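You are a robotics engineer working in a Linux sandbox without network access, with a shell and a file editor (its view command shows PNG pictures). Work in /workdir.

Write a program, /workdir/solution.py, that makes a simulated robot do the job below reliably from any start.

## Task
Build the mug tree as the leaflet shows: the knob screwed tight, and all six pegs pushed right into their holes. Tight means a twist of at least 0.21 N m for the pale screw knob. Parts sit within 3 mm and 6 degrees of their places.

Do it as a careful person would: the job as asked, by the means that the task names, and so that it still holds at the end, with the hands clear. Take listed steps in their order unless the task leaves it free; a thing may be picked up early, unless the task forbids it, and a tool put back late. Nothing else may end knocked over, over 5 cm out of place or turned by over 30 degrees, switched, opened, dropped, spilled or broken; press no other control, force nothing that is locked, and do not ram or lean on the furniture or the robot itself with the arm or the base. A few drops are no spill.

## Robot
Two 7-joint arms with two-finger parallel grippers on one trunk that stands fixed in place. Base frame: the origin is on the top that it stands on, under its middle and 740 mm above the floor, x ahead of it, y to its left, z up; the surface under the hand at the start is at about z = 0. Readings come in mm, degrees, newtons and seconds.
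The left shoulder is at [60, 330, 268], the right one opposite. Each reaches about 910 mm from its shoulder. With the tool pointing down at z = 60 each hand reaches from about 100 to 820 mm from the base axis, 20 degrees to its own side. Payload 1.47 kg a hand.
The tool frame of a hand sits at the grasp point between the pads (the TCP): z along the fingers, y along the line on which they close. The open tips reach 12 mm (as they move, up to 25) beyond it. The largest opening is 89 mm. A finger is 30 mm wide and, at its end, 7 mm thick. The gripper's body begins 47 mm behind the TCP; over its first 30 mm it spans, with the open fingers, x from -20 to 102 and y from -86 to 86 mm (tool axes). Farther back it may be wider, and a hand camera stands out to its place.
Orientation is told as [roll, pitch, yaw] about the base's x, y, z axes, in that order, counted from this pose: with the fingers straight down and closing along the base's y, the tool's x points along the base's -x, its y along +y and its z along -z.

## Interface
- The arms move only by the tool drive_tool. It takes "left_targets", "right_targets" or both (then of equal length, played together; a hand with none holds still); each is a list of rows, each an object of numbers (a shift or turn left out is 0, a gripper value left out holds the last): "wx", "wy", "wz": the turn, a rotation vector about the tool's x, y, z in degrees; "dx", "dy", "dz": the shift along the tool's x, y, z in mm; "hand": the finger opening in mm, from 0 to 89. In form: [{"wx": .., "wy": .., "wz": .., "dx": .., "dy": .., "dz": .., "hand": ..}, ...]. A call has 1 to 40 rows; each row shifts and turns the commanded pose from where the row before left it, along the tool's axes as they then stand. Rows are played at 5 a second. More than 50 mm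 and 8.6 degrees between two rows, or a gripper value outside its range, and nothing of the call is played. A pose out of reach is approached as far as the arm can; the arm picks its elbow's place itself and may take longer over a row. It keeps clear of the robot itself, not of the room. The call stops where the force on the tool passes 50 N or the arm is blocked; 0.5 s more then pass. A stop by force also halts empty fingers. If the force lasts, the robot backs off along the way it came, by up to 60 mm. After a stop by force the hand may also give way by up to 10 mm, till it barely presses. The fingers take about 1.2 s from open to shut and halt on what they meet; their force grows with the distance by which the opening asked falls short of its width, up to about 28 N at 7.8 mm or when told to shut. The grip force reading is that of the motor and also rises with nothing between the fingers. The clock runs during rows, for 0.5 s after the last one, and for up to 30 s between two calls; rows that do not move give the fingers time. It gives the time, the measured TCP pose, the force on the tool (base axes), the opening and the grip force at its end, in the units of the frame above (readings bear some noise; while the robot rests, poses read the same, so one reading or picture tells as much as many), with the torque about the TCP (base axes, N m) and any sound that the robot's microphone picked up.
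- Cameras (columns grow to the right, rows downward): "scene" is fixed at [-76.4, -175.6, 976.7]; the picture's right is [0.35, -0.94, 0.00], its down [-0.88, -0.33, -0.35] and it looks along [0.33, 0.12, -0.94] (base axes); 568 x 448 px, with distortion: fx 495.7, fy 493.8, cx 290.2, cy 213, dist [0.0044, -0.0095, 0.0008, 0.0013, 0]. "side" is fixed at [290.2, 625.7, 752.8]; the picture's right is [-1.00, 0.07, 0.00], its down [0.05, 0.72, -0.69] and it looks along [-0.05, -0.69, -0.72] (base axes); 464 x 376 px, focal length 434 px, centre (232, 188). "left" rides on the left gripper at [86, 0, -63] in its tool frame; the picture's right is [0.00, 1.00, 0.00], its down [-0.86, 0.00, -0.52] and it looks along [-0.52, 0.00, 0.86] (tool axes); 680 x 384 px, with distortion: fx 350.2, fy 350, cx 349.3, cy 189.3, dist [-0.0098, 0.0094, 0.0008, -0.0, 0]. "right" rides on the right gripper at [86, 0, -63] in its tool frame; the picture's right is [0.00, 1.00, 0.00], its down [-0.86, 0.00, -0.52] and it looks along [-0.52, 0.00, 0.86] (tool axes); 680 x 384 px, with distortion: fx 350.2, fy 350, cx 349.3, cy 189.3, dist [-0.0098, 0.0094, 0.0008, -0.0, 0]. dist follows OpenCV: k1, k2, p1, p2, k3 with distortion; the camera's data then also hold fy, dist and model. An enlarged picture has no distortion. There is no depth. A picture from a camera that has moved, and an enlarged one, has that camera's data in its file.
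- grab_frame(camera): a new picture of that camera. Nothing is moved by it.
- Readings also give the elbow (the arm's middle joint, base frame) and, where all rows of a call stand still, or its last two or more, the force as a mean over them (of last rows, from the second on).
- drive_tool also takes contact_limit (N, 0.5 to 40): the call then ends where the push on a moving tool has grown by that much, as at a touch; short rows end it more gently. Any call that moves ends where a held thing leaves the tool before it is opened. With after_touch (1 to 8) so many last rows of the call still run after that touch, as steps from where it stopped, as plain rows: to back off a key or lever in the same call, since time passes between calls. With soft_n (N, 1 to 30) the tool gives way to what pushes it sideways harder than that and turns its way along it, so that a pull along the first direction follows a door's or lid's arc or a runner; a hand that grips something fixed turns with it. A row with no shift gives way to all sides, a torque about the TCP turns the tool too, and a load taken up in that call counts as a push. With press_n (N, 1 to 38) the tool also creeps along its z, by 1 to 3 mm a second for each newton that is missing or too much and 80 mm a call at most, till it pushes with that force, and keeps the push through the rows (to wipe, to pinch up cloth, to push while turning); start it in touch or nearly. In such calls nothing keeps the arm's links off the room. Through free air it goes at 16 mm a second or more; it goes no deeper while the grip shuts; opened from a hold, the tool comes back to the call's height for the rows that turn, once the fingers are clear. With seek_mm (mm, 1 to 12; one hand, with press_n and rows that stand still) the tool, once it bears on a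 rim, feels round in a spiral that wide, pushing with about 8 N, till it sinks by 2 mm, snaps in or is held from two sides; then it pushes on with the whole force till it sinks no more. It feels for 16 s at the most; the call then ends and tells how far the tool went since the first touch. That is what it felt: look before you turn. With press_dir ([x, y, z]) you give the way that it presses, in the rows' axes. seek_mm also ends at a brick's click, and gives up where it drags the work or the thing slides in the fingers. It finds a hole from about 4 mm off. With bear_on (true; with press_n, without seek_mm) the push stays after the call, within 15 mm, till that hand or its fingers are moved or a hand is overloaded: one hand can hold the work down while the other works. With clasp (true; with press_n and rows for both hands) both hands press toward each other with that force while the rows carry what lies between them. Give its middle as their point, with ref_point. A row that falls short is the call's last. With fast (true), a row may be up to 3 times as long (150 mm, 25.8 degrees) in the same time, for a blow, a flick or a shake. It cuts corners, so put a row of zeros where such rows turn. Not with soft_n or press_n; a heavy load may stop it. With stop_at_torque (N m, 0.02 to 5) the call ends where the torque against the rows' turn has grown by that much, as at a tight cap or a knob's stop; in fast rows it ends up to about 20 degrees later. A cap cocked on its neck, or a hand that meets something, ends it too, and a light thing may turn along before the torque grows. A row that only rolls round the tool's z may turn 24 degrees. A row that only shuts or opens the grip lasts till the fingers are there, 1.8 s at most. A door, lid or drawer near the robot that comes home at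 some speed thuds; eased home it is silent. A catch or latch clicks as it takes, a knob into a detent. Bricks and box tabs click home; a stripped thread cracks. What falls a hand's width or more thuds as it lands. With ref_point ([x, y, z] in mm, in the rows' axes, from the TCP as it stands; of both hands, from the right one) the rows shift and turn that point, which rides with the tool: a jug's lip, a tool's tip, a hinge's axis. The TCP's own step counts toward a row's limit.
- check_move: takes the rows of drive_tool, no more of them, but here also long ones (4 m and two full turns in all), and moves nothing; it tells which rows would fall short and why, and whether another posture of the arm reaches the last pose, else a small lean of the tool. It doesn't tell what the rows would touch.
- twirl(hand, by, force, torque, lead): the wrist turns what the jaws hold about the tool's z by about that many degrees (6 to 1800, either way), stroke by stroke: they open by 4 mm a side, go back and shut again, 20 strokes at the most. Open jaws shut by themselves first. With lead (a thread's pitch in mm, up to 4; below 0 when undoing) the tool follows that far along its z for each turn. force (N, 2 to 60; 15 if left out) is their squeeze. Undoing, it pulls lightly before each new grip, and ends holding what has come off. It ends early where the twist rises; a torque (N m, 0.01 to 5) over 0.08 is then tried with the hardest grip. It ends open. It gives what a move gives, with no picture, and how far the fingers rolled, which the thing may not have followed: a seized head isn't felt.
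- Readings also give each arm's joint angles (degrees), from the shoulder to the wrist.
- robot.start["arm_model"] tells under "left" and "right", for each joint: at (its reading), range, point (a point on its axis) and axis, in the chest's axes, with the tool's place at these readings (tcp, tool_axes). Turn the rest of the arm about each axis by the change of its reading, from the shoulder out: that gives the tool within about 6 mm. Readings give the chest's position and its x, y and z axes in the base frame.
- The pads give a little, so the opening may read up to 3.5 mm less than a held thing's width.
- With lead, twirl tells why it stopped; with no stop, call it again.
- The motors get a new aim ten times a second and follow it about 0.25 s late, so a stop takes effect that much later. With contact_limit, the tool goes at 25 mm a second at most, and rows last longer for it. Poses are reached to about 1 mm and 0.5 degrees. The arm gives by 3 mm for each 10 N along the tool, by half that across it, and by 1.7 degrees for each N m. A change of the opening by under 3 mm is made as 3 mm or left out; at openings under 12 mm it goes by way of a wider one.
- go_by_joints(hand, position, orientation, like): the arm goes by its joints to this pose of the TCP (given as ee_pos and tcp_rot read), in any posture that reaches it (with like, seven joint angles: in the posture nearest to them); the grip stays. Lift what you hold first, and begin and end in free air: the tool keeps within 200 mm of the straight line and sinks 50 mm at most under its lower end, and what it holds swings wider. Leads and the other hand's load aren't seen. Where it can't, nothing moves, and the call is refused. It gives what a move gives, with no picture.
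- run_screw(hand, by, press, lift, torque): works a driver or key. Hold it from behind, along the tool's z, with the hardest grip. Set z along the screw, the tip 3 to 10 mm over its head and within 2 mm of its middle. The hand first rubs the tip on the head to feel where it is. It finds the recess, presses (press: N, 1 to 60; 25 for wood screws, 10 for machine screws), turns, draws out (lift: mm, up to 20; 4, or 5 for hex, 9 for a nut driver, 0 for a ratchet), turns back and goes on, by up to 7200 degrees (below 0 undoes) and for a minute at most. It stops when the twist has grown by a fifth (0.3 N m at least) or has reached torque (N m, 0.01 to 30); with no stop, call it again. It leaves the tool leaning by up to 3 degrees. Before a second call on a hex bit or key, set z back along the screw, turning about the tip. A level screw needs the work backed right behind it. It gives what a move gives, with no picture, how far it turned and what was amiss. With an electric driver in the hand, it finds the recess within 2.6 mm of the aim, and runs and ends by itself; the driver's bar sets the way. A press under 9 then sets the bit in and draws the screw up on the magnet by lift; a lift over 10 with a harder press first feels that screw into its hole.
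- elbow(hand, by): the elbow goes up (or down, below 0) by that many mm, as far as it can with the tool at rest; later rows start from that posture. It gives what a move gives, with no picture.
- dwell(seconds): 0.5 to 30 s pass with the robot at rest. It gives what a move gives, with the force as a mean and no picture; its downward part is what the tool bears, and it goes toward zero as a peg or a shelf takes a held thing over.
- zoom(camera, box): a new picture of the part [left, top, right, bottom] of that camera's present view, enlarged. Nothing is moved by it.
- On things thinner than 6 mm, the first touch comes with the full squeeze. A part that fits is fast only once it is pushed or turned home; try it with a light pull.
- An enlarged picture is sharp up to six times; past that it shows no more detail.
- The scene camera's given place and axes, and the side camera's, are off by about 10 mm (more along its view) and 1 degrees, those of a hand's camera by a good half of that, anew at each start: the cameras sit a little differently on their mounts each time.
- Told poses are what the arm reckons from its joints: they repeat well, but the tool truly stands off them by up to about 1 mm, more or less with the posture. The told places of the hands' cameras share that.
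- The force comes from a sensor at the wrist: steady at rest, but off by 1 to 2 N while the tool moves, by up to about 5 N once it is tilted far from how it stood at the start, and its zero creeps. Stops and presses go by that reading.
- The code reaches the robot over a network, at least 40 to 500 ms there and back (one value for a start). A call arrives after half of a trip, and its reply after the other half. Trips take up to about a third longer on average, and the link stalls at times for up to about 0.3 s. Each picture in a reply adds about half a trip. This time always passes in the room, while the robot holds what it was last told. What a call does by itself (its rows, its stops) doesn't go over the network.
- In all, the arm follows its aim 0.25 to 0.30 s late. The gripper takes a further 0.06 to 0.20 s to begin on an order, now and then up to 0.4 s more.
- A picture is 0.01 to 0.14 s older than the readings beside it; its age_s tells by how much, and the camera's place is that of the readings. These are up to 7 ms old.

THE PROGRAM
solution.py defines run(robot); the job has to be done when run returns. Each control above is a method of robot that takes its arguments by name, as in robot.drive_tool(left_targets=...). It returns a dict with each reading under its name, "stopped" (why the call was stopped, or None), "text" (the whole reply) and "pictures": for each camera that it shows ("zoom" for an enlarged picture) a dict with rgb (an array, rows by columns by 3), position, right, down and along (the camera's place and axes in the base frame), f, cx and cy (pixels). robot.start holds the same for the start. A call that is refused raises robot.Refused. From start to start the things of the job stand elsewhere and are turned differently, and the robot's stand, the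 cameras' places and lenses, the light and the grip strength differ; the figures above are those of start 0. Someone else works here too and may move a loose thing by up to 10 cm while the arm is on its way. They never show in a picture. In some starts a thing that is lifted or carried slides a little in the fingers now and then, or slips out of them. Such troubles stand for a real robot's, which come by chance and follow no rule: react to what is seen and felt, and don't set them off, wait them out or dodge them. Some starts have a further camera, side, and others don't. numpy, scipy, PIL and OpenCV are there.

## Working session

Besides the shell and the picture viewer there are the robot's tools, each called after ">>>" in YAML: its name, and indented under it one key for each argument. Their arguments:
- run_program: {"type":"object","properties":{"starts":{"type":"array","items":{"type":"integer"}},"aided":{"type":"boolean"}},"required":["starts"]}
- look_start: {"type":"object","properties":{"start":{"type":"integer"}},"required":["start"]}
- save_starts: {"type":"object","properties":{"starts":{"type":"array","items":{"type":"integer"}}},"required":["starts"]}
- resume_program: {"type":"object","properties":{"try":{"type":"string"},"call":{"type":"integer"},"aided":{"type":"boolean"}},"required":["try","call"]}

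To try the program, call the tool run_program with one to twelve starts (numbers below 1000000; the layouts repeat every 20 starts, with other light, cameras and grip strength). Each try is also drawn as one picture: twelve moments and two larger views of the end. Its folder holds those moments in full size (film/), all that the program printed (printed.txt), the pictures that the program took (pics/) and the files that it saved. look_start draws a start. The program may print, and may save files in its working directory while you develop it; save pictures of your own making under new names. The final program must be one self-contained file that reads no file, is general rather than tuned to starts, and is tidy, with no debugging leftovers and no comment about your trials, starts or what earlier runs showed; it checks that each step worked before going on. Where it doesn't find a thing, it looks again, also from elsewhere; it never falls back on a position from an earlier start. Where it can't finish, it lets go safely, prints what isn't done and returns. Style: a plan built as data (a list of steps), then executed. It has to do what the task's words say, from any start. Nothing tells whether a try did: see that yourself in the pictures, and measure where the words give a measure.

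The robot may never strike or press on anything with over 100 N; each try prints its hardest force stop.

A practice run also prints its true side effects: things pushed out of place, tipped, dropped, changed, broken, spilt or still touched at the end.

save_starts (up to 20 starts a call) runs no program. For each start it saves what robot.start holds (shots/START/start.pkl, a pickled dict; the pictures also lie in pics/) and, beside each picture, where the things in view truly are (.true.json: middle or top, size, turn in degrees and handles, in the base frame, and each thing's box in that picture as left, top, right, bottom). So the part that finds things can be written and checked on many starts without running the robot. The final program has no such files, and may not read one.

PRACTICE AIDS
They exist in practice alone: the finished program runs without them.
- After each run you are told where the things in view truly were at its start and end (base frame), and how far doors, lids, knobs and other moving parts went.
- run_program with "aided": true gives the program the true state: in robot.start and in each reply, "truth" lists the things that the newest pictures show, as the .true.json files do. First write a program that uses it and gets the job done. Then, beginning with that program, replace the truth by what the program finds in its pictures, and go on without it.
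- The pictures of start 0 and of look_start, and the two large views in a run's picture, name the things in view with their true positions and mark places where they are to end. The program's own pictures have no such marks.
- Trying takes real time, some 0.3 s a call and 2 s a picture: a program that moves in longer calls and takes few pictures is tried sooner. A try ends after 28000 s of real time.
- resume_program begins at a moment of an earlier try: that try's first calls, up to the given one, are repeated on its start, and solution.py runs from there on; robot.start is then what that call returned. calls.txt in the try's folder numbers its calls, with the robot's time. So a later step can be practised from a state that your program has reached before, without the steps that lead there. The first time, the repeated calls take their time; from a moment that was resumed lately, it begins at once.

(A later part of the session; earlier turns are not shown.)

```bash
cd /workdir; cat src/40_bench.py src/50_hands.py
```

```text
# ---------------------------------------------------------------- what stands where

KIT = {HUB: 2, SPACER: 1, COLLAR: 1, KNOB: 1, PEG: 6}
UNSEEN_TABLE = (280.0, 0.0, 520.0, 0.0, 285.0)
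SWEEP = [(112, 345, 408), (72, 310, 450)]  # the room that a hand needs to turn the knob: radius, bottom, top


class Camera:
    """A hand's camera, with its true place on the hand and the tones in which it shows the table."""

    def __init__(self, arm):
        self.arm, self.rig = arm, arm.rig
        self.mount, self.table = pose(CAMERA_PLACE, CAMERA_AXES), None

    def look(self, point=None, size=None):
        """A new view; with a size, an enlarged one that shows so many mm round the point from top to bottom."""
        arm = self.arm
        frame, in_way = arm.pose @ self.mount, self.rig.other(arm).balls()
        if size is None:
            picture = self.rig.call("grab_frame", camera=arm.side)["pictures"][arm.side]
        else:
            lens = self.rig.robot.start["pictures"][arm.side]
            whole, local = np.array(lens["rgb"].shape[1::-1]), apply(inverse(frame), point)
            half = whole / 2 * np.clip(size * lens["f"] / local[2] / whole[1], 1 / 6, 0.99)
            middle = np.clip(local[:2] / local[2] * lens["f"] + [lens["cx"], lens["cy"]], half, whole - half)
            box = np.r_[middle - half, middle + half].round().astype(int).tolist()
            picture = self.rig.call("zoom", camera=arm.side, box=box)["pictures"]["zoom"]
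            in_way = in_way[norm(in_way[:, :3] - frame[:3, 3]) < norm(local)]
        return View(picture, frame, self.table, arm.pose, arm.opening, in_way)

    def calibrate(self, views):
        """Works out the camera's place and the table's tones from its first views, and puts those views right."""
        mount, agreement = camera_mount(views)
        if agreement < 0.4:
            raise Trouble(f"the {self.arm.side} camera does not show its fingers clearly")
        self.mount = mount
        for view in views:
            view.frame = view.tool @ mount
        self.table = table_tones(views)
        for view in views:
            view.table = self.table


class Bench:
    """What is known about the things on the table."""

    def __init__(self, rig):
        self.rig = rig
        self.leaflet = self.wall = self.foot = self.rod = None
        self.stack, self.pegs, self.loose, self.bystanders = [], [], [], []
        self.sockets, self.misses = [], []
        self.overviews = self.start_views()
        self.place_scenery(self.overviews)

    @property
    def tree(self):
        return [self.foot, self.rod, *self.stack, *self.pegs] if self.foot else []

    @property
    def hubs(self):
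        return [part for part in self.stack if part.shape is HUB]

    def move_tree(self, motion):
        for part in self.tree:
            part.frame = motion @ part.frame

    def obstacles(self, arm=None, without=()):
        """All that is in the way of this arm; without an arm, the robot's arms are left out."""
        found = Obstacles(TRUNK + [(x, y, 35, 0, BLOCK_TOP) for x, y, _ in self.sockets], [], self.leaflet, self.wall)
        if self.foot is None:
            found.cylinders.append(UNSEEN_TABLE)
        for thing in [*self.tree, *self.loose, *self.bystanders]:
            if thing not in without:
                found.cylinders += thing.cylinders() if thing.upright else []
                found.balls += [] if thing.upright else list(thing.balls())
        if arm:
            other = self.rig.other(arm)
            found.balls += [*other.balls(), (*other.linkage.shoulder, 120)]
            if other.duty == "screwing":
                found.cylinders += [(*self.foot.place[:2], *tier) for tier in SWEEP]
        return found

    def start_views(self):
        """The pictures of the start that show enough of the table to tell its tones."""
        views = []
        for name, picture in self.rig.robot.start["pictures"].items():
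            own = [(arm.pose, arm.opening) for arm in self.rig.arms if arm.side == name] or [(None, None)]
            arms = np.concatenate([arm.balls() for arm in self.rig.arms if arm.side != name])
            view = View(picture, told_frame(picture), None, *own[0], arms)
            view.table = table_tones([view])
            if view.table is not None:
                views.append(view)
        return views

    def place_scenery(self, views):
        """Finds the leaflet and the wall, and leaves the leaflet's pictures of the parts out of these views."""
        leaflet = find_leaflet(views)
        self.leaflet = self.leaflet if leaflet is None else leaflet
        for view in views if self.leaflet is not None else ():
            view.paint(view.clear, apply(self.leaflet, LEAFLET_FACE), 0.0)
        self.wall = find_wall(views) or self.wall

    def wanted(self):
        """How many of each shape should be loose on the table."""
        used = [*self.stack, *self.pegs, *[arm.load for arm in self.rig.arms if arm.load]]
        return {shape: count - sum(part.shape is shape for part in used) for shape, count in KIT.items()}

    def missing(self):
        return [shape for shape, count in self.wanted().items() if sum(t.shape is shape for t in self.loose) < count]

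    def places(self, step):
        """Where a loose thing might rest: not in anything solid, nor where two close looks have shown nothing."""
        places = grid(*WORK_AREA, step)
        solid = Obstacles(TRUNK + [(*arm.linkage.shoulder[:2], 55, 0, 99) for arm in self.rig.arms], wall=self.wall)
        solid.cylinders += [(*a[:2], 12, 0, 99) for a, b in itertools.combinations(self.misses, 2) if norm(a - b) < 12]
        solid.cylinders += [tier for thing in [self.foot, *self.bystanders] for tier in thing.cylinders()]
        return places[solid.gap(np.c_[places + UP * 10, np.zeros(len(places))]) > 4]

    def take_stock(self, views, may_lie):
        """Finds everything anew in views from above. What none of them shows is taken to be where it was."""
        self.place_scenery(self.overviews + views)
        self.overviews = []
        self.place_foot(views)
        self.bystanders = find_mallet(views, self.places(8)) or self.bystanders
        for view, part in itertools.product(views, self.stack + self.pegs):
            view.paint(view.clear, apply(part.frame, part.shape.rings().reshape(-1, 3)), 0.0)
        unseen = [thing for thing in self.loose if not any(view.shows(thing.middle) for view in views)]
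        wanted = {shape: count - sum(t.shape is shape for t in unseen) for shape, count in self.wanted().items()}
        self.loose = unseen + find_parts(views, {s: n for s, n in wanted.items() if n > 0}, self.places(4), may_lie)
        for thing in self.loose:
            if thing.shape is HUB and thing.upright:
                thing.frame = hole_yaw(views, thing)[0].frame
        standing_pegs = [thing.place for thing in self.loose if socket(thing)]
        self.sockets = standing_pegs + [old for old in self.sockets if all(norm(old - new) > 8 for new in standing_pegs)]

    def place_foot(self, views):
        foot = find_foot(views)
        if foot and self.foot:
            self.move_tree(pose(foot.place - self.foot.place))
        elif foot:
            self.foot, self.rod = foot, Thing(ROD, foot.frame)
        elif self.foot is None:
            raise Lost("the foot is not to be seen")

    def around(self, thing):
        return [other for other in [*self.loose, *self.tree] if other is not thing and norm(other.place - thing.place) < 200]

    def confirm(self, view, thing, reach):
        """Measures a loose thing in a close view. Returns the motion from where it was thought to be."""
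        found, agreement = settle([view], thing, reach, self.around(thing))
        if agreement < 0.4 or presence(view, found) < 0.25:
            self.misses.append(thing.middle)
            raise Lost(f"the {thing.shape.name} is not where it was")
        motion, thing.frame = found.frame @ inverse(thing.frame), found.frame
        return motion

    def inspect(self, view, thing):
        """As confirm, for the first close view, which also tells how the thing rests and where a hub's holes are."""
        def rated(trial):
            trial, agreement = settle([view], trial, 9, self.around(thing))
            return agreement + (hole_yaw([view], trial)[1] if trial.shape is HUB and agreement > 0.5 else 0), trial

        rating, rival = max(map(rated, restings(thing)), key=lambda pair: pair[0])
        likelier = rating > max(rated(thing)[0] + 0.07, 0.6) and presence(view, rival) > 0.4
        if likelier and angle_between(rival.axis, thing.axis) > 10:
            thing.frame = rival.frame
            raise Misjudged(f"the {thing.shape.name} rests otherwise than it seemed")
        motion = self.confirm(view, thing, 9)
        if thing.shape is HUB and thing.axis[2] > 0.9:
            seen, darkness = hole_yaw([view], thing)
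            if darkness > 0.3:
                error, thing.frame = wrap(seen.yaw - thing.yaw, 120), seen.frame
                if abs(error) > 12 and self.hubs:
                    raise Misjudged("the hub's holes lie otherwise than it seemed")
        return motion

    def measure_tree(self, views, parts, reach, hiding=()):
        """Moves the tree to where these views show these parts of it."""
        others = [part for part in self.tree if part not in parts]
        found = fit(views, parts, (reach, reach, 1, 0, 0, 0), None, [*others, *hiding], reach, holes=False)
        if found.agreement < 0.4 or found.count < 20:
            raise Lost("the tree is not where it was")
        self.move_tree(pose(found.motion[:3, 3] * [1, 1, 0]))

    def measure_turn(self, view):
        """Turns the tree to where a view from above shows its pegs, if it does."""
        def clearness(motion):
            edges = visible_edges(view, [peg.moved(motion) for peg in self.pegs], self.stack)
            return view.find_edges(edges, 1.5)[1].mean() if len(edges.points) > 30 else 0.0

        best = max((turned(rotation(UP * turn), self.foot.place) for turn in range(-20, 21, 2)), key=clearness)
        if clearness(best) > 0.65:
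            self.move_tree(best)

    def measure_hub(self, view, hub, shift, turn, hiding=()):
        """A hub on the rod as a view from its side shows it; it may be off by about this shift and this turn.

        Returns None if none of its holes shows.
        """
        others = [*[part for part in self.tree if part not in (hub, self.rod)], *hiding]
        found = fit([view], [hub], (shift, shift, 2, 0, 0, 0), None, others, shift, holes=False)
        if found.agreement < 0.4:
            raise Lost("a hub is not where it should be")
        return measure_holes(view, hub.moved(found.motion), turn, others)

    def measure_seated_peg(self, view, peg):
        """How far a peg stands out of the place that it should have in its hole; None if it is not there."""
        found = fit([view], [peg], (1, 1, 5, 2, 2, 0), peg.frame, self.tree, 9, holes=False)
        seen = peg.moved(found.motion)
        return (seen.place - peg.place) @ peg.axis if found.agreement + presence(view, seen) > 0.7 else None

    def free_spots(self, near, count=5):
        """Places of bare table in both arms' reach that have room round them, the nearest first."""
        places = grid((170, -220), (470, 260), 20)
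        room = self.obstacles().gap(np.c_[places + UP * 30, np.zeros(len(places))])
        costs = norm(places - near) / 3 + np.abs(places[:, 1]) / 3 + 3 * np.maximum(110 - room, 0)
        spots = []
        for k in np.argsort(costs):
            if room[k] > 48 and len(spots) < count and all(norm(places[k] - spot) > 70 for spot in spots):
                spots.append(places[k])
        return spots


# ---------------------------------------------------------------- going, looking, taking

HOVER, USUAL_COST = 95.0, 7.0
RAISING_LEANS = [25, 15, -60, -70]  # at which a thing that lies can be taken so as to stand it up
STATIONS = [(400, 230, 165, 20.0), (310, 130, 90, 55.0), (310, 350, 90, WIDE_OPEN)]  # x, y, yaw, opening; left arm
STATION_HEIGHT = 410.0
PARKING_PLACES = [(x, y, STATION_HEIGHT) for x, y in ((320, 430), (300, 360), (220, 520), (140, 570))]


@dataclass
class Grip:
    """How a part is taken: where on its axis, how far the fingertips go past that point, and at what lean."""
    height: float
    depth: float
    width: float
    opening: float
    lean: float

    @property
    def least_opening(self):
        return self.width + 9

    def at(self, thing, yaw, lean=None):
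        """The tool's pose. Close to the table, it grips nearer to the fingers' low corner and less deep."""
        lean = self.lean if lean is None else lean
        point = apply(thing.frame, UP * self.height)
        room = (point[2] if thing.upright else thing.shape.radius) - 2.5
        sin, cos = abs(np.sin(np.radians(lean))), np.cos(np.radians(lean))
        aside = np.clip(15 - (room - 6 * cos) / (sin + 1e-6), 0, 11) if lean else 0.0
        depth = min(self.depth, (room - (15 - aside) * sin) / cos)
        return pose_with([aside * np.sign(lean), 0, fingertip_reach(self.width) - depth], point, attitude(yaw, lean))

    def poses(self, thing, leans):
        yaws = np.arange(0, 360, 15) if thing.upright else bearing(thing.axis) + np.array([0, 180])
        return [self.at(thing, yaw, lean) for lean in leans for yaw in yaws]


GRIPS = {HUB: Grip(28, 11, 57.6, 82, 35), SPACER: Grip(28, 11, 35.5, 60, 35), COLLAR: Grip(10, 7, 35.6, 60, 0),
         KNOB: Grip(25, 13, 30.8, 55, 0), PEG: Grip(49, 7, 14.0, 30, 0)}


def picking(grasp):
    return [backed(grasp, HOVER), grasp, shifted(grasp, UP * 90)]


def setting_down(load, rest):
    """The tool's pose that puts a load in this frame, or as little above it as keeps the fingers off the table."""
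    T = rest @ inverse(load.facing_camera().frame)
    corners = apply(T, [(x, 0, fingertip_reach(GRIPS[load.shape].width)) for x in (-15, 15)])
    return shifted(T, UP * np.clip(3 - corners[:, 2].min(), 0, 12))


def withdrawn(T):
    """Where a hand goes once it has let go: straight up if it points down, else mostly outward."""
    outward = -T[:3, 2] * [1, 1, 0]
    return shifted(T, UP * 90 if norm(outward) < 0.3 else unit(outward) * 105 + UP * 25)


class Hands:
    """What the two arms can do with loose things."""

    def __init__(self, robot):
        self.rig = Rig(robot)
        self.bench = Bench(self.rig)
        self.cameras = {arm: Camera(arm) for arm in self.rig.arms}

    @property
    def free_arms(self):
        return [arm for arm in self.rig.arms if arm.duty in (None, "parked") and not arm.load]

    def carrier(self, shape):
        return next((arm for arm in self.rig.arms if arm.load and arm.load.shape is shape), None)

    def travel(self, arm, choices, opening=None):
        """Takes the arm to the first pose of the best manoeuvre. Returns that one's index, or None if none works."""
        for route in Planner(arm, self.bench, opening, arm.load).routes(choices)[:8]:
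            if arm.can_follow(np.concatenate([route.path, route.work])):
                arm.duty = None
                steps = np.clip(np.minimum(route.gaps, np.roll(route.gaps, -1)), 20, ROW_SHIFT)
                stopped = arm.follow(resample(arm.aim, route.path, steps), opening)
                if stopped:
                    raise Lost(f"the {arm.side} arm was stopped on its way")
                if not arm.is_at(route.path[-1], 8, 4):
                    raise Trouble(f"the {arm.side} arm fell short")
                return route.choice
        return None

    def go(self, arm, choices, opening=None):
        """As travel, but with the other arm out of the way, and by way of its own parking place if need be."""
        self.park(self.rig.other(arm))
        choice = self.travel(arm, choices, opening)
        if choice is None and arm.duty is None:
            self.park(arm)
            choice = self.travel(arm, choices, opening)
        if choice is None:
            raise NoWay(f"the {arm.side} arm finds no way")
        return choice

    def park(self, arm):
        """Takes an arm that has no duty up and out to its own side, well away from the tree."""
        if arm.duty is None:
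            side = np.sign(arm.linkage.shoulder[1])
            places = np.repeat(PARKING_PLACES, 5, 0) * [1, side, 1]
            poses = [[pose(place, attitude(side * (45 * (k % 5) - 270)))] * 2 for k, place in enumerate(places)]
            tree = self.bench.foot.place if self.bench.foot else np.zeros(3)
            costs = np.repeat([0, 3, 3, 4], 5) + np.maximum(300 - norm((places - tree)[:, :2]), 0) / 15
            choices = Choices(poses, costs=costs)
            if self.travel(arm, choices) is None and self.detour(arm, choices) is None:
                return
            arm.duty = "parked"
            arm.straighten()

    def detour(self, arm, choices):
        """As travel, but first a little way up or inward, the fingers as they point or turned plumb."""
        place, inward = arm.aim[:3, 3], unit((arm.linkage.shoulder - arm.aim[:3, 3]) * [1, 1, 0])
        steps = [[pose(place + UP * rise + inward * nearer, R)] * 2 for rise in (0, 100, 200) for nearer in (0, 120)
                 for R in (arm.aim[:3, :3], attitude(bearing(arm.aim[:3, 1]) - 90))]
        routes = Planner(arm, self.bench, load=arm.load).routes(Choices(steps))
        for step, route in {route.choice: route for route in routes}.items():
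            if (Planner(arm, self.bench, None, arm.load, (route.work[-1], route.joints)).routes(choices)
                    and self.travel(arm, Choices([steps[step]])) is not None):
                return self.travel(arm, choices)
        return None

    def views_from_above(self, arm, shift):
        """Views of the arm's half of the table, each at another opening of the fingers."""
        side, views = np.sign(arm.linkage.shoulder[1]), []
        changes = np.array(list(itertools.product((0, -50), (0, 50), (0, -20, 20))))
        for x, y, yaw, opening in STATIONS:
            poses = [[pose([x + dx + shift[0], side * (y + dy + shift[1]), STATION_HEIGHT],
                           attitude(side * (yaw + turn + shift[2]), -15))] * 2 for dx, dy, turn in changes]
            self.park(self.rig.other(arm))
            if self.travel(arm, Choices(poses, costs=np.abs(changes) @ [0.1, 0.1, 0.2]), opening) is not None:
                views.append(self.cameras[arm].look())
        if self.cameras[arm].table is None:
            self.cameras[arm].calibrate(views)
        return views

    def survey(self, may_lie=tuple(KIT)):
        """Looks the table over with each free hand, from further places for as long as a part is missing."""
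        views = []
        for shift in ((0, 0, 0), (70, 60, -40), (-70, -20, 40)):
            for arm in self.free_arms:
                views += self.views_from_above(arm, shift)
            if views:
                self.bench.take_stock(views, may_lie)
            if not self.bench.missing():
                return
            may_lie = tuple(KIT)
        self.bench.misses.clear()

    def grasp_options(self, things, arms, leans, onward):
        """Yields arm, thing and grasp wherever one of the choices `onward(arm, load)` can follow, the best first."""
        for arm in arms:
            self.park(self.rig.other(arm))
        queue = []
        for thing, arm in itertools.product(things, arms):
            grasps = GRIPS[thing.shape].poses(thing, leans)
            choices = Choices([picking(grasp) for grasp in grasps], [thing])
            routes = Planner(arm, self.bench, GRIPS[thing.shape].least_opening).routes(choices)
            queue += [(route.cost + USUAL_COST, arm, thing, grasps[choice], route)
                      for choice, route in {route.choice: route for route in routes[::-1]}.items()]
        while queue:
            queue.sort(key=lambda option: -option[0])
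            _, arm, thing, grasp, route = queue.pop()
            if route is None:
                yield arm, thing, grasp
                continue
            load = thing.moved(inverse(grasp))
            planner = Planner(arm, self.bench, GRIPS[thing.shape].width, load, (route.work[-1], route.joints))
            for best in planner.routes(onward(arm, load), [thing])[:1]:
                queue.append((route.cost + best.cost, arm, thing, grasp, None))

    def take_any(self, *what):
        """Takes a thing by the first of the grasp options that the robot can do. Returns the arm, or None."""
        for arm, thing, grasp in itertools.islice(self.grasp_options(*what), 12):
            with contextlib.suppress(NoWay):
                self.take(arm, thing, grasp)
                return arm
        return None

    def take(self, arm, thing, grasp):
        """Looks at the thing from near, takes it and lifts it."""
        grip, camera, choices = GRIPS[thing.shape], self.cameras[arm], Choices([picking(grasp)], [thing])
        opening = grip.opening if Planner(arm, self.bench, grip.opening).routes(choices) else grip.least_opening
        self.go(arm, choices, opening)
        grasp = self.bench.inspect(camera.look(), thing) @ grasp
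        arm.steer(backed(grasp, 62))
        blocked = arm.steer(backed(grasp, 10), contact_limit=5) or arm.steer(grasp, 5, contact_limit=5)
        try:
            if blocked and not arm.is_at(grasp):
                raise Lost(f"something is in the way to the {thing.shape.name}")
            self.bench.confirm(camera.look(), thing, 4)
            if abs(arm.set_fingers(0) - grip.width) > 4:
                raise Lost(f"the fingers did not close on the {thing.shape.name}")
        except Lost:
            arm.release(opening)
            arm.move(backed(arm.aim, HOVER))
            raise
        load = thing.moved(inverse(arm.pose))
        arm.load = load.moved(pose([0, -load.middle[1], 0]))
        self.bench.loose.remove(thing)
        arm.move(shifted(arm.aim, UP * 30), 10)
        arm.move(shifted(arm.aim, UP * 60))

    def fetch(self, shape, arms, onward):
        """Returns the arm that holds a part of this shape, ready for the choices `onward(arm, load)`."""
        for _ in range(5):
            if self.carrier(shape):
                return self.carrier(shape)
            things = sorted((thing for thing in self.bench.loose if thing.shape is shape),
                            key=lambda thing: norm(thing.place - self.bench.foot.place))
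            if not things:
                raise Lost(f"no {shape.name} is to be seen")
            standing_up = [thing for thing in things if thing.upright and not thing.upside_down]
            if (self.take_any(standing_up, arms, [GRIPS[shape].lean], onward)
                    or shape is PEG and self.take_any(things, arms, [0, 20, 38, -12, -42, -55], onward)):
                return self.carrier(shape)
            if not any(self.bring_within_reach(thing) for thing in things):
                raise NoWay(f"the {shape.name} is out of reach")
        raise Trouble(f"the {shape.name} cannot be taken as it must be")

    def bring_within_reach(self, thing):
        """Stands a thing on a free spot in front of the robot, or lays it ready for that. Returns whether it could."""
        if thing.upside_down:
            moves = [(RAISING_LEANS, self.beds)]
        elif thing.upright:
            moves = [([0, 25, -25, -50], self.stands)]
        else:
            moves = [(RAISING_LEANS, self.stands), ([0, 20, -20], self.beds)]
        return any(self.relocate(thing, leans, rests(thing)) for leans, rests in moves)

    def stands(self, thing):
        """Frames, each with its cost, in which a thing could stand near where it is."""
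        return [(upright(spot, yaw), 0.7 * rank) for rank, spot in enumerate(self.bench.free_spots(thing.middle))
                for yaw in range(0, 360, 30)]

    def beds(self, thing):
        """Frames, each with its cost, in which a thing could lie and be taken so as to stand it up."""
        beds = [Thing(thing.shape, shifted(lying(thing.shape, yaw), spot))
                for spot in self.bench.free_spots(thing.middle) for yaw in range(0, 360, 30)]
        grip, costs = GRIPS[thing.shape], {}
        pickings = [picking(grip.at(bed, bearing(bed.axis) + 180 * (lean > 0), lean)) for lean in RAISING_LEANS for bed in beds]
        routes = [route for arm in self.free_arms
                  for route in Planner(arm, self.bench, grip.opening).routes(Choices(pickings), [thing])]
        for route in routes:
            bed = beds[route.choice % len(beds)]
            costs[bed] = min(route.cost, costs.get(bed, np.inf))
        return [(bed.frame, cost) for bed, cost in costs.items()]

    @staticmethod
    def settings(load, rests):
        """Ways to set a load down in any of these frames."""
        ends = [setting_down(load, frame) for frame, _ in rests]
        return Choices([[shifted(end, UP * 50), end, backed(end, 70)] for end in ends], costs=[cost for _, cost in rests])

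    def relocate(self, thing, leans, rests):
        """Takes a thing at one of these leans and sets it down in one of these frames. Returns whether it could."""
        arm = self.take_any([thing], self.free_arms, leans, lambda _, load: self.settings(load, rests))
        if arm:
            self.set_down(arm, rests)
        return arm is not None

    def set_down(self, arm, rests):
        rest = Thing(arm.load.shape, rests[self.go(arm, self.settings(arm.load, rests))][0])
        with contextlib.suppress(Misheld):
            self.measure_load(arm)
        end = setting_down(arm.load, rest.frame)
        arm.steer(shifted(end, UP * 15), contact_limit=6)
        arm.steer(shifted(end, -UP * 3), 4, contact_limit=3)
        self.bench.loose.append(rest.moved(pose((arm.carried.middle - rest.middle) * [1, 1, 0])))
        arm.release(GRIPS[rest.shape].opening)
        arm.move(backed(arm.aim, 70))

    def measure_load(self, arm, size=None):
        """Sees how the load sits in the fingers, enlarged to `size` round its lower end if given. Returns the view."""
        view = self.cameras[arm].look(apply(arm.carried.frame, UP * 18), size)
        load, agreement = measure_held(view.in_tool_frame(), arm.load)
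        if agreement < 0.45:
            raise Misheld(f"the {load.shape.name} is not in the fingers as it was")
        arm.load = load
        return view
```

```bash
cd /workdir; cat src/60_tree.py src/70_plan.py
```

```text
# ---------------------------------------------------------------- building

SEATS = {"lower hub": 98.0, "spacer": 148.0, "upper hub": 200.0, "collar": 250.0, "knob": 270.0}
THREAD_START, PITCH = 279.5, 1.25
TIGHT, AMPLY_TIGHT = 0.27, 0.38  # N m
PEG_DEPTH = 22.0
SCOOP = [(-7, -3), (-3, -2.8), (-1, 0), (0.5, 1.5), (6, 1), (14, 0)]  # depth and rise of a peg's end on its way in
HOLD_FORCE, FOOT_FORCE = 12.0, 20.0
TURN_STROKE, TURN_FOLLOWED = 60.0, 0.88  # the pads creep on the knob, so the tree follows only this share of a stroke
NUDGES = 1.5 * np.array([(0, 0), (1, 0), (-1, 0), (0, 1), (0, -1)])


def peg_frame(hub_frame, angle, depth, roll=0.0):
    """A peg whose end is this deep in a hub's hole; with no roll, its x points down."""
    mouth = hub_frame @ upright(0, angle) @ pose(hole(0.0)[0], rotation([0, 90 - HOLE_RISE, 0]))
    return mouth @ upright(-UP * depth, roll)


class Builder(Hands):
    """The steps of the leaflet. Each may be called again after trouble, and then goes on from where things are."""

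    def __init__(self, robot):
        super().__init__(robot)
        self.filled = []
        self.swapped = False

    def hand_for(self, place):
        """The arm nearer to a place, or the other one if the two have had to change roles."""
        return sorted(self.rig.arms, key=lambda arm: norm(arm.linkage.shoulder - place))[self.swapped]

    def bearing_to(self, arm):
        return bearing(arm.linkage.shoulder - self.bench.foot.place)

    # ---- parts on the rod

    def threadings(self, load, seat, yaws, sixths=0):
        """Ways to look at the rod from two sides, to slide a load down it, to screw it by sixths and to withdraw."""
        manoeuvres = []
        for yaw in yaws:
            above, *seated = (upright(self.bench.foot.place + UP * z, yaw - turn) @ inverse(load.frame)
                              for z, turn in [(ROD.height + SAG, 0)] + [(seat, 60 * k) for k in range(sixths + 1)])
            manoeuvres.append([above @ pose([0, 40, 0]), above @ pose([0, -40, 0]), above, *seated, withdrawn(seated[-1])])
        return Choices(manoeuvres, self.bench.tree)

    def thread(self, arm, seat, choices):
        """Brings the arm's load over the rod and lowers it to its seat. Returns the part as it should then sit."""
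        yaw = self.sight_rod(arm, choices)
        sideways = arm.aim[:3, 1]

        def over_tip(offset):
            return upright(self.bench.foot.place + UP * ROD.height + offset, yaw) @ inverse(arm.load.frame)

        arm.steer(over_tip(UP * 22))
        arm.steer(over_tip(UP * 11), contact_limit=8)
        for nudge in NUDGES @ [np.cross(sideways, UP), sideways]:
            arm.steer(over_tip(UP * 4 + nudge), contact_limit=8)
            if self.sink(arm, max(seat, ROD.height - 6), 3) < 3:
                break
            arm.move(shifted(arm.aim, UP * 8))
            self.measure_load(arm)
        else:
            arm.move(shifted(arm.aim, UP * 20))
            raise Trouble(f"the {arm.load.shape.name} misses the rod")
        part = Thing(arm.load.shape, upright(self.bench.foot.place + UP * seat, arm.carried.yaw))
        for tilt in (0, 0, 2, -4, 6, -8):
            if arm.load is None or arm.carried.place[2] < seat + 12:
                break
            if tilt:
                arm.move(turned(rotation(sideways * tilt), arm.carried.place + UP * 8) @ arm.aim)
            with contextlib.suppress(Lost, Misheld):  # what slips out now lands on its seat
                if self.sink(arm, seat, 10) >= 12:
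                    self.measure_load(arm)
        return part

    def sight_rod(self, arm, choices):
        """Takes the load to the rod and sees both of them from two sides. Returns the yaw that the load is to have."""
        bench = self.bench
        _, aside, above, *_ = choices.manoeuvres[self.go(arm, choices)]
        yaw = arm.load.moved(above).yaw
        views = [self.measure_load(arm)]
        sag = ROD.height + SAG - arm.carried.place[2]
        for goal in (arm.aim, aside):
            arm.move(shifted(goal, UP * sag))
        views.append(self.measure_load(arm))
        if arm.load.shape is HUB and bench.hubs:
            arm.load = measure_holes(views[1].in_tool_frame(), arm.load, 15) or arm.load
        bench.measure_tree(views, [bench.rod, *bench.stack[-1:]], 9)
        return yaw

    @staticmethod
    def sink(arm, height, step):
        """Lowers the load a little past this height, or till it meets something. Returns how far short it is."""
        arm.move(shifted(arm.aim, UP * (height - 4 - arm.carried.place[2])), step, contact_limit=8)
        return arm.carried.place[2] - height

    def stack(self, shape, seat):
        """Slides a part down the rod; a second hub with its holes between those of the first."""
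        bench = self.bench
        second_hub = shape is HUB and bench.hubs
        yaws = bench.hubs[0].yaw + np.array([60, 180, 300]) if second_hub else np.arange(0, 360, 20)
        arm = self.fetch(shape, self.free_arms, lambda _, load: self.threadings(load, seat, yaws))
        part = self.thread(arm, seat, self.threadings(arm.load, seat, yaws))
        arm.release(GRIPS[shape].opening)
        arm.move(withdrawn(arm.aim), 25)
        view = self.cameras[arm].look(part.middle, 130)
        found = fit([view], [part], (2, 2, 2, 0, 0, 0), None, bench.tree, 3, holes=False)
        if found.agreement < 0.4 or presence(view, part) < 0.25:
            raise Lost(f"the {shape.name} is not on its seat")
        bench.stack.append(part)
        if shape is HUB:
            part.frame = upright(part.place, (bench.measure_hub(view, part, 2, 60) or part).yaw)
        if second_hub:
            self.stagger_hubs(arm)

    def stagger_hubs(self, arm):
        """Turns the upper hub till its holes lie midway between those of the lower one."""
        bench, grip = self.bench, GRIPS[HUB]
        for _ in range(3):
            for hub in bench.hubs:
                seen = bench.measure_hub(self.cameras[arm].look(hub.middle, 85), hub, 3, 60) or hub
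                hub.frame = upright(hub.place, seen.yaw)
            lower, upper = bench.hubs
            error = wrap(upper.yaw - lower.yaw - 60, 120)
            if abs(error) < 1.2:
                return
            grasp = grip.at(upper, bearing(arm.aim[:3, 2]))
            arm.steer(backed(grasp, 15))
            arm.steer(grasp, contact_limit=5)
            arm.set_fingers(0)
            turn = turned(rotation(-UP * error), upper.place)
            lifted = shifted(arm.aim, UP * 2.5)
            swing_round = [turned(rotation(-UP * part), upper.place) @ lifted for part in np.linspace(0, error, 9)]
            arm.follow(np.array([lifted, *swing_round, turn @ lifted, turn @ shifted(arm.aim, UP * 0.5)]))
            upper.frame = turn @ upper.frame
            arm.release(grip.opening)
            arm.move(withdrawn(arm.aim), 25)

    # ---- the knob

    def start_knob(self):
        """Sets the knob on the rod's end and gives it the first turn."""
        def choices(_, load):
            return self.threadings(load, THREAD_START, np.arange(0, 360, 20), 4)

        arm = self.fetch(KNOB, self.free_arms, choices)
        free = arm.force[2]
        self.thread(arm, THREAD_START, choices(arm, arm.load))
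        place, start = arm.carried.place, arm.aim
        angles = np.arange(0, arm.roll_room(1), ROW_TURN)
        arm.follow(np.array([shifted(turned(rotation(-UP * a), place) @ start, -UP * (2 + PITCH * a / 360))
                             for a in angles]), pushing=True)
        if not self.holds_fast(arm, free):
            arm.move(shifted(arm.aim, UP * 25), 10)
            raise Trouble("the knob has not caught its thread")
        height = THREAD_START - PITCH * angles[-1] / 360
        self.bench.stack.append(Thing(KNOB, upright(self.bench.foot.place + UP * height)))
        arm.release(GRIPS[KNOB].opening)
        arm.duty = "screwing"

    @staticmethod
    def holds_fast(arm, free):
        """Pulls lightly upward, and tells whether the load resists; `free` is the upward force in free air."""
        for _ in range(6):
            arm.move(shifted(arm.aim, UP * 2), pushing=True)
            if free - arm.force[2] > 3:
                arm.move(shifted(arm.aim, -UP * 2), pushing=True)
                return True
        return False

    def arm_on(self, duty):
        return next((arm for arm in self.rig.arms if arm.duty == duty), None)

    def over_knob(self, arm):
        """Sees where the knob is, and returns the grasp of it that keeps the hand's turn."""
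        knob = self.bench.stack[-1]
        self.bench.measure_tree([self.cameras[arm].look(knob.middle, 120)], self.bench.stack[-3:], 8)
        return GRIPS[KNOB].at(knob, bearing(-arm.aim[:3, 0]))

    def reach_for_knob(self, arm, duty):
        """Brings the open fingers round the knob, with the camera on the side away from the other arm."""
        knob, yaws = self.bench.stack[-1], np.arange(0, 360, 15)
        grasps = [GRIPS[KNOB].at(knob, yaw) for yaw in yaws]
        manoeuvres = [[backed(grasp, 65), grasp, grasp @ upright(0, -TURN_STROKE), grasp] for grasp in grasps]
        costs = 0.25 * np.maximum(np.abs(wrap(yaws - self.bearing_to(self.rig.other(arm)))) - 50, 0)
        self.go(arm, Choices(manoeuvres, [self.bench.rod, *self.bench.stack[-2:]], costs), GRIPS[KNOB].opening)
        grasp = self.over_knob(arm)
        arm.steer(backed(grasp, 42))
        if arm.steer(grasp, contact_limit=5) and not arm.is_at(grasp):
            arm.move(backed(arm.aim, 65))
            raise Lost("something is in the way to the knob")
        arm.duty = duty

    def press_foot(self, arm):
        """Holds the foot down with both fingertips on its disc."""
        foot = self.bench.foot
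        presses = [pose_with([15 * np.sign(lean), 0, fingertip_reach(60)],
                             foot.place + heading(side) * 58 + UP * 19, attitude(side + 180 * (lean > 0), lean))
                   for lean in (35, 43, -56, -68) for side in range(0, 360, 15)]
        manoeuvres = [[backed(shifted(press, UP * 12), 70), shifted(press, UP * 12), press] for press in presses]
        _, above, press = manoeuvres[self.go(arm, Choices(manoeuvres, [foot]), 60)]
        arm.steer(above, contact_limit=5)
        touched = arm.steer(shifted(press, -UP * 6), 4, contact_limit=4)
        arm.duty = "pressing"
        if not touched or not arm.is_at(press, 7, 4):
            self.stand_off(arm)
            raise Lost("the foot is not under the fingers")
        arm.bear_down(FOOT_FORCE)

    def stand_off(self, arm):
        """Ends the arm's duty at the tree and takes it off."""
        if arm.duty == "pressing":
            arm.move(shifted(arm.aim, UP * 18), 10)
        elif arm.duty in ("screwing", "holding"):
            arm.set_fingers(GRIPS[KNOB].opening)
        else:
            return
        arm.duty = None
        arm.move(backed(arm.aim, 70))

    def tighten_knob(self):
        """Runs the knob down stroke by stroke while the other hand holds the foot, and twists it tight."""
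        knob, arm = self.bench.stack[-1], self.arm_on("screwing")
        if arm is None:
            arm = self.hand_for(knob.place)
            self.reach_for_knob(arm, "screwing")
        arm.steer(self.over_knob(arm))
        self.press_foot(self.rig.other(arm))
        for _ in range(12):
            arm.roll(-arm.roll_room(-1), 44)
            before, room = arm.aim[2, 3], arm.roll_room(1)
            stopped = arm.roll(room, 0, lead=PITCH, stop_at_torque=0.12)
            height = max(knob.place[2] + arm.aim[2, 3] - before, SEATS["knob"])
            knob.frame = upright(self.bench.foot.place + UP * height)
            if stopped and "torque" in stopped and self.twist(arm) >= TIGHT:
                knob.frame = upright(self.bench.foot.place + UP * SEATS["knob"])
                self.stand_off(arm)
                self.stand_off(self.rig.other(arm))
                self.swapped = False
                return
        raise Trouble("the knob does not get tight")

    @staticmethod
    def twist(arm):
        """Takes a new grip and turns by little steps till the twist is ample or the pads slip. Returns the twist."""
        arm.roll(-min(90, arm.roll_room(-1)), 44)
        zero, most = arm.twist, 0.0
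        for _ in range(9):
            arm.roll(6, 0, 2.5, pushing=True)
            most = max(most, arm.twist - zero)
            if most > AMPLY_TIGHT:
                break
        return most

    # ---- pegs

    def insertions(self, load, hub_frames, angles, costs):
        """Ways to bring a peg into any of these holes; best with the fingers over and under it."""
        load = load.facing_camera()
        end_in_sight = load.axis[2] < -0.6 and load.axis[0] < 0.25
        rolls = np.array([90, -90, 70, -70, 110, -110, 45, -45, 0] if end_in_sight else [])
        manoeuvres = [[peg_frame(frame, angle, depth, roll) @ inverse(load.frame) for depth in (-52, PEG_DEPTH, -55)]
                      for frame, angle in zip(hub_frames, angles) for roll in rolls]
        return Choices(manoeuvres, self.bench.stack[:-1], np.add.outer(costs, np.abs(np.abs(rolls) - 90) / 10).ravel())

    def present_hole(self, arm, hub, load):
        """Has the other hand turn the tree till a free hole of this hub is in the arm's reach, and hold it."""
        bench, holder = self.bench, self.rig.other(arm)
        fresh = holder.duty != "holding"
        if fresh:
            self.reach_for_knob(holder, "holding")
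        options = [(angle, turn) for angle in HOLE_BEARINGS if (hub, angle) not in self.filled
                   for turn in range(0, 300, 20) if abs(wrap(hub.yaw + angle - turn - self.bearing_to(arm))) < 80]
        angles, turns = np.array(options).T
        frames = [hub.frame @ upright(0, -turn) for turn in turns]
        choices = self.insertions(load, frames, angles, 2 * (turns > 0) + turns / 30)
        routes = Planner(arm, bench, GRIPS[PEG].width, load).routes(choices, away=bench.pegs)
        if not routes:
            raise NoWay("no hole can be reached")
        angle, turn = options[routes[0].choice * len(options) // len(choices.manoeuvres)]
        if turn or fresh:
            self.turn_tree(holder, turn)
        return angle

    def turn_tree(self, arm, angle):
        """Turns the tree on the table by its knob, the way that tightens it, and then holds it down."""
        bench, other = self.bench, self.rig.other(arm)
        if Obstacles([(*bench.foot.place[:2], 112, 110, 450)]).gap(other.balls()).min() < 5:
            self.park(other)
        arm.set_fingers(GRIPS[KNOB].opening)
        arm.steer(self.over_knob(arm))
        strokes = int(np.ceil(angle / TURN_FOLLOWED / TURN_STROKE))
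        for _ in range(strokes):
            arm.roll(-angle / TURN_FOLLOWED / strokes, 46)
            arm.roll(angle / TURN_FOLLOWED / strokes, 0, 8)
        bench.move_tree(turned(rotation(-UP * angle), bench.foot.place))
        if strokes and bench.pegs:
            bench.measure_turn(self.cameras[arm].look())
        if abs(arm.set_fingers(0) - GRIPS[KNOB].width) > 4:
            raise Lost("the knob is not in the fingers")
        arm.bear_down(HOLD_FORCE)

    def take_peg(self, hub):
        """Gets a peg into one hand and a free hole of this hub into its reach. Returns the arm and the hole."""
        arm = self.carrier(PEG)
        if arm:
            return arm, self.present_hole(arm, hub, arm.load)
        pegs = [thing for thing in self.bench.loose if thing.shape is PEG]
        if not pegs:
            raise Lost("no peg is to be seen")
        arm = self.hand_for(np.mean([peg.place for peg in pegs], 0))
        self.stand_off(arm)
        if arm.crooked:
            self.park(arm)
        lean = 0 if any(peg.upright for peg in pegs) else -42
        model = Thing(PEG, standing(PEG) if lean == 0 else lying(PEG, 0))
        angle = self.present_hole(arm, hub, model.moved(inverse(GRIPS[PEG].at(model, 0, lean))))
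        return self.fetch(PEG, [arm], lambda _, load: self.insertions(load, [hub.frame], [angle], [0])), angle

    def sight_hole(self, arm, hub, angle, shift, turn):
        """Sees the hub past the peg in the fingers, and returns its frame. The tree is taken to go with it."""
        view = self.cameras[arm].look(apply(hub.frame, heading(angle) * 15 + UP * 25), 80)
        seen = self.bench.measure_hub(view, hub, shift, turn, [arm.carried])
        if seen is None:
            raise Lost("the hole is not to be seen")
        level = np.array([1, 1, 0])
        self.bench.move_tree(upright(seen.place * level, seen.yaw) @ inverse(upright(hub.place * level, hub.yaw)))
        return seen.frame

    @staticmethod
    def push_in(arm, mouth, roll):
        """Scoops the peg's end into the hole that has this frame and pushes it home. Returns whether it got there."""
        def depth():
            return (mouth[:3, 3] - arm.carried.place) @ axis

        axis = mouth[:3, 2]
        path = np.array([mouth @ upright([-rise, 0, -deep], roll) @ inverse(arm.load.frame) for deep, rise in SCOOP])
        arm.steer(path[0], 10)
        free = arm.force
        arm.follow(resample(arm.aim, arm.aim @ inverse(arm.pose) @ path, 1.5), contact_limit=7, pushing=True)
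        for beyond in (3.5, 6.5) if depth() > 9 else ():
            stopped = arm.move(shifted(arm.aim, -axis * (PEG_DEPTH + beyond - depth())), 3, contact_limit=13, pushing=True)
            if (stopped or (arm.force - free) @ axis > 3) and -3 < depth() - PEG_DEPTH < 5:
                return True
        arm.move(shifted(arm.aim, axis * (30 + depth())), 8)
        return False

    def fit_peg(self, level):
        """Takes a peg and pushes it right into a free hole of the lower (0) or the upper (1) hub."""
        hub = self.bench.hubs[level]
        arm, angle = self.take_peg(hub)
        arm.load = arm.load.facing_camera()
        choices = self.insertions(arm.load, [hub.frame], [angle], [0])
        start = choices.manoeuvres[self.go(arm, choices)][0] @ arm.load.frame
        roll = bearing((inverse(peg_frame(hub.frame, angle, 0)) @ start)[:3, 0])
        for nudge in NUDGES:
            self.measure_load(arm, 100)
            lined_up = peg_frame(self.sight_hole(arm, hub, angle, 8, 60), angle, -22, roll) @ inverse(arm.load.frame)
            if not arm.is_at(lined_up, 60, 15):
                raise Misjudged("the peg and its hole are far out of line")
            arm.steer(lined_up, 10)
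            self.measure_load(arm, 100)
            seen = self.sight_hole(arm, hub, angle, 2, 4)
            if self.push_in(arm, peg_frame(seen, angle, 0) @ pose([*nudge, 0]), roll):
                break
        else:
            raise Trouble("the peg does not go into its hole")
        arm.release(GRIPS[PEG].opening)
        arm.move(backed(arm.aim, 75), 20)
        peg = Thing(PEG, peg_frame(seen, angle, PEG_DEPTH))
        proud = self.bench.measure_seated_peg(self.cameras[arm].look(apply(peg.frame, UP * 50), 110), peg)
        if proud is None:
            raise Lost("the peg is not in its hole")
        self.bench.pegs.append(peg)
        self.filled.append((hub, angle))
        if proud > 3:
            self.press_head(arm, peg, proud)

    @staticmethod
    def press_head(arm, peg, proud):
        """Presses on the head of a peg that stands proud, with the shut fingertips."""
        start = arm.aim
        home = pose_with(UP * fingertip_reach(0), apply(peg.frame, UP * PEG.height), start[:3, :3])
        arm.move(shifted(home, peg.axis * (proud + 15)))
        arm.set_fingers(0)
        arm.steer(shifted(home, -peg.axis * 6), 3, contact_limit=15)
        arm.move(shifted(home, peg.axis * 25), 10)

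    # ---- trouble and the end

    def recover(self, troubles):
        """Gets ready to try a step again after these troubles."""
        trouble = troubles[-1]
        again = sum(type(other) is type(trouble) for other in troubles) > 1
        if isinstance(trouble, Misjudged):
            return
        for arm in self.rig.arms:
            self.stand_off(arm)
        if isinstance(trouble, NoWay):
            self.swapped ^= len(self.bench.stack) == 5
        if isinstance(trouble, Lost):
            self.survey()
        elif again or isinstance(trouble, Misheld):
            self.empty_hands()

    def empty_hands(self):
        for arm in self.rig.arms:
            if arm.load:
                self.set_down(arm, self.stands(arm.carried))

    def withdraw(self):
        """Lets go of the tree, sets down what is still held, and takes both hands away."""
        for arm in self.rig.arms:
            self.stand_off(arm)
        self.empty_hands()
        for arm in self.rig.arms:
            self.park(arm)


# ---------------------------------------------------------------- the plan

TRIES = 12
PLAN = [
    ("find the parts", Builder.survey, [(KNOB,)]),
    ("lower hub onto the rod", Builder.stack, [HUB, SEATS["lower hub"]]),
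    ("long spacer onto the rod", Builder.stack, [SPACER, SEATS["spacer"]]),
    ("upper hub onto the rod, its holes between the lower ones", Builder.stack, [HUB, SEATS["upper hub"]]),
    ("short collar onto the rod", Builder.stack, [COLLAR, SEATS["collar"]]),
    ("knob onto its thread", Builder.start_knob, []),
    ("knob tight", Builder.tighten_knob, []),
    *[(f"lower peg {number}", Builder.fit_peg, [0]) for number in (1, 2, 3)],
    *[(f"upper peg {number}", Builder.fit_peg, [1]) for number in (1, 2, 3)],
    ("hands clear", Builder.withdraw, []),
]


def carry_out(builder, name, action, arguments):
    """Does one step, trying again after trouble. Returns whether it is done."""
    troubles = []
    while len(troubles) < TRIES:
        try:
            if troubles:
                builder.recover(troubles)
            action(builder, *arguments)
            return True
        except Trouble as trouble:
            troubles.append(trouble)
            print(f"{name}: {trouble}")
    return False


def run(robot):
    builder = Builder(robot)
    for number, step in enumerate(PLAN):
        if not carry_out(builder, *step):
            carry_out(builder, *PLAN[-1])
            print("Not done:", "; ".join(name for name, _, _ in PLAN[number:-1]) or step[0])
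            return
    print("The mug tree is built.")
```

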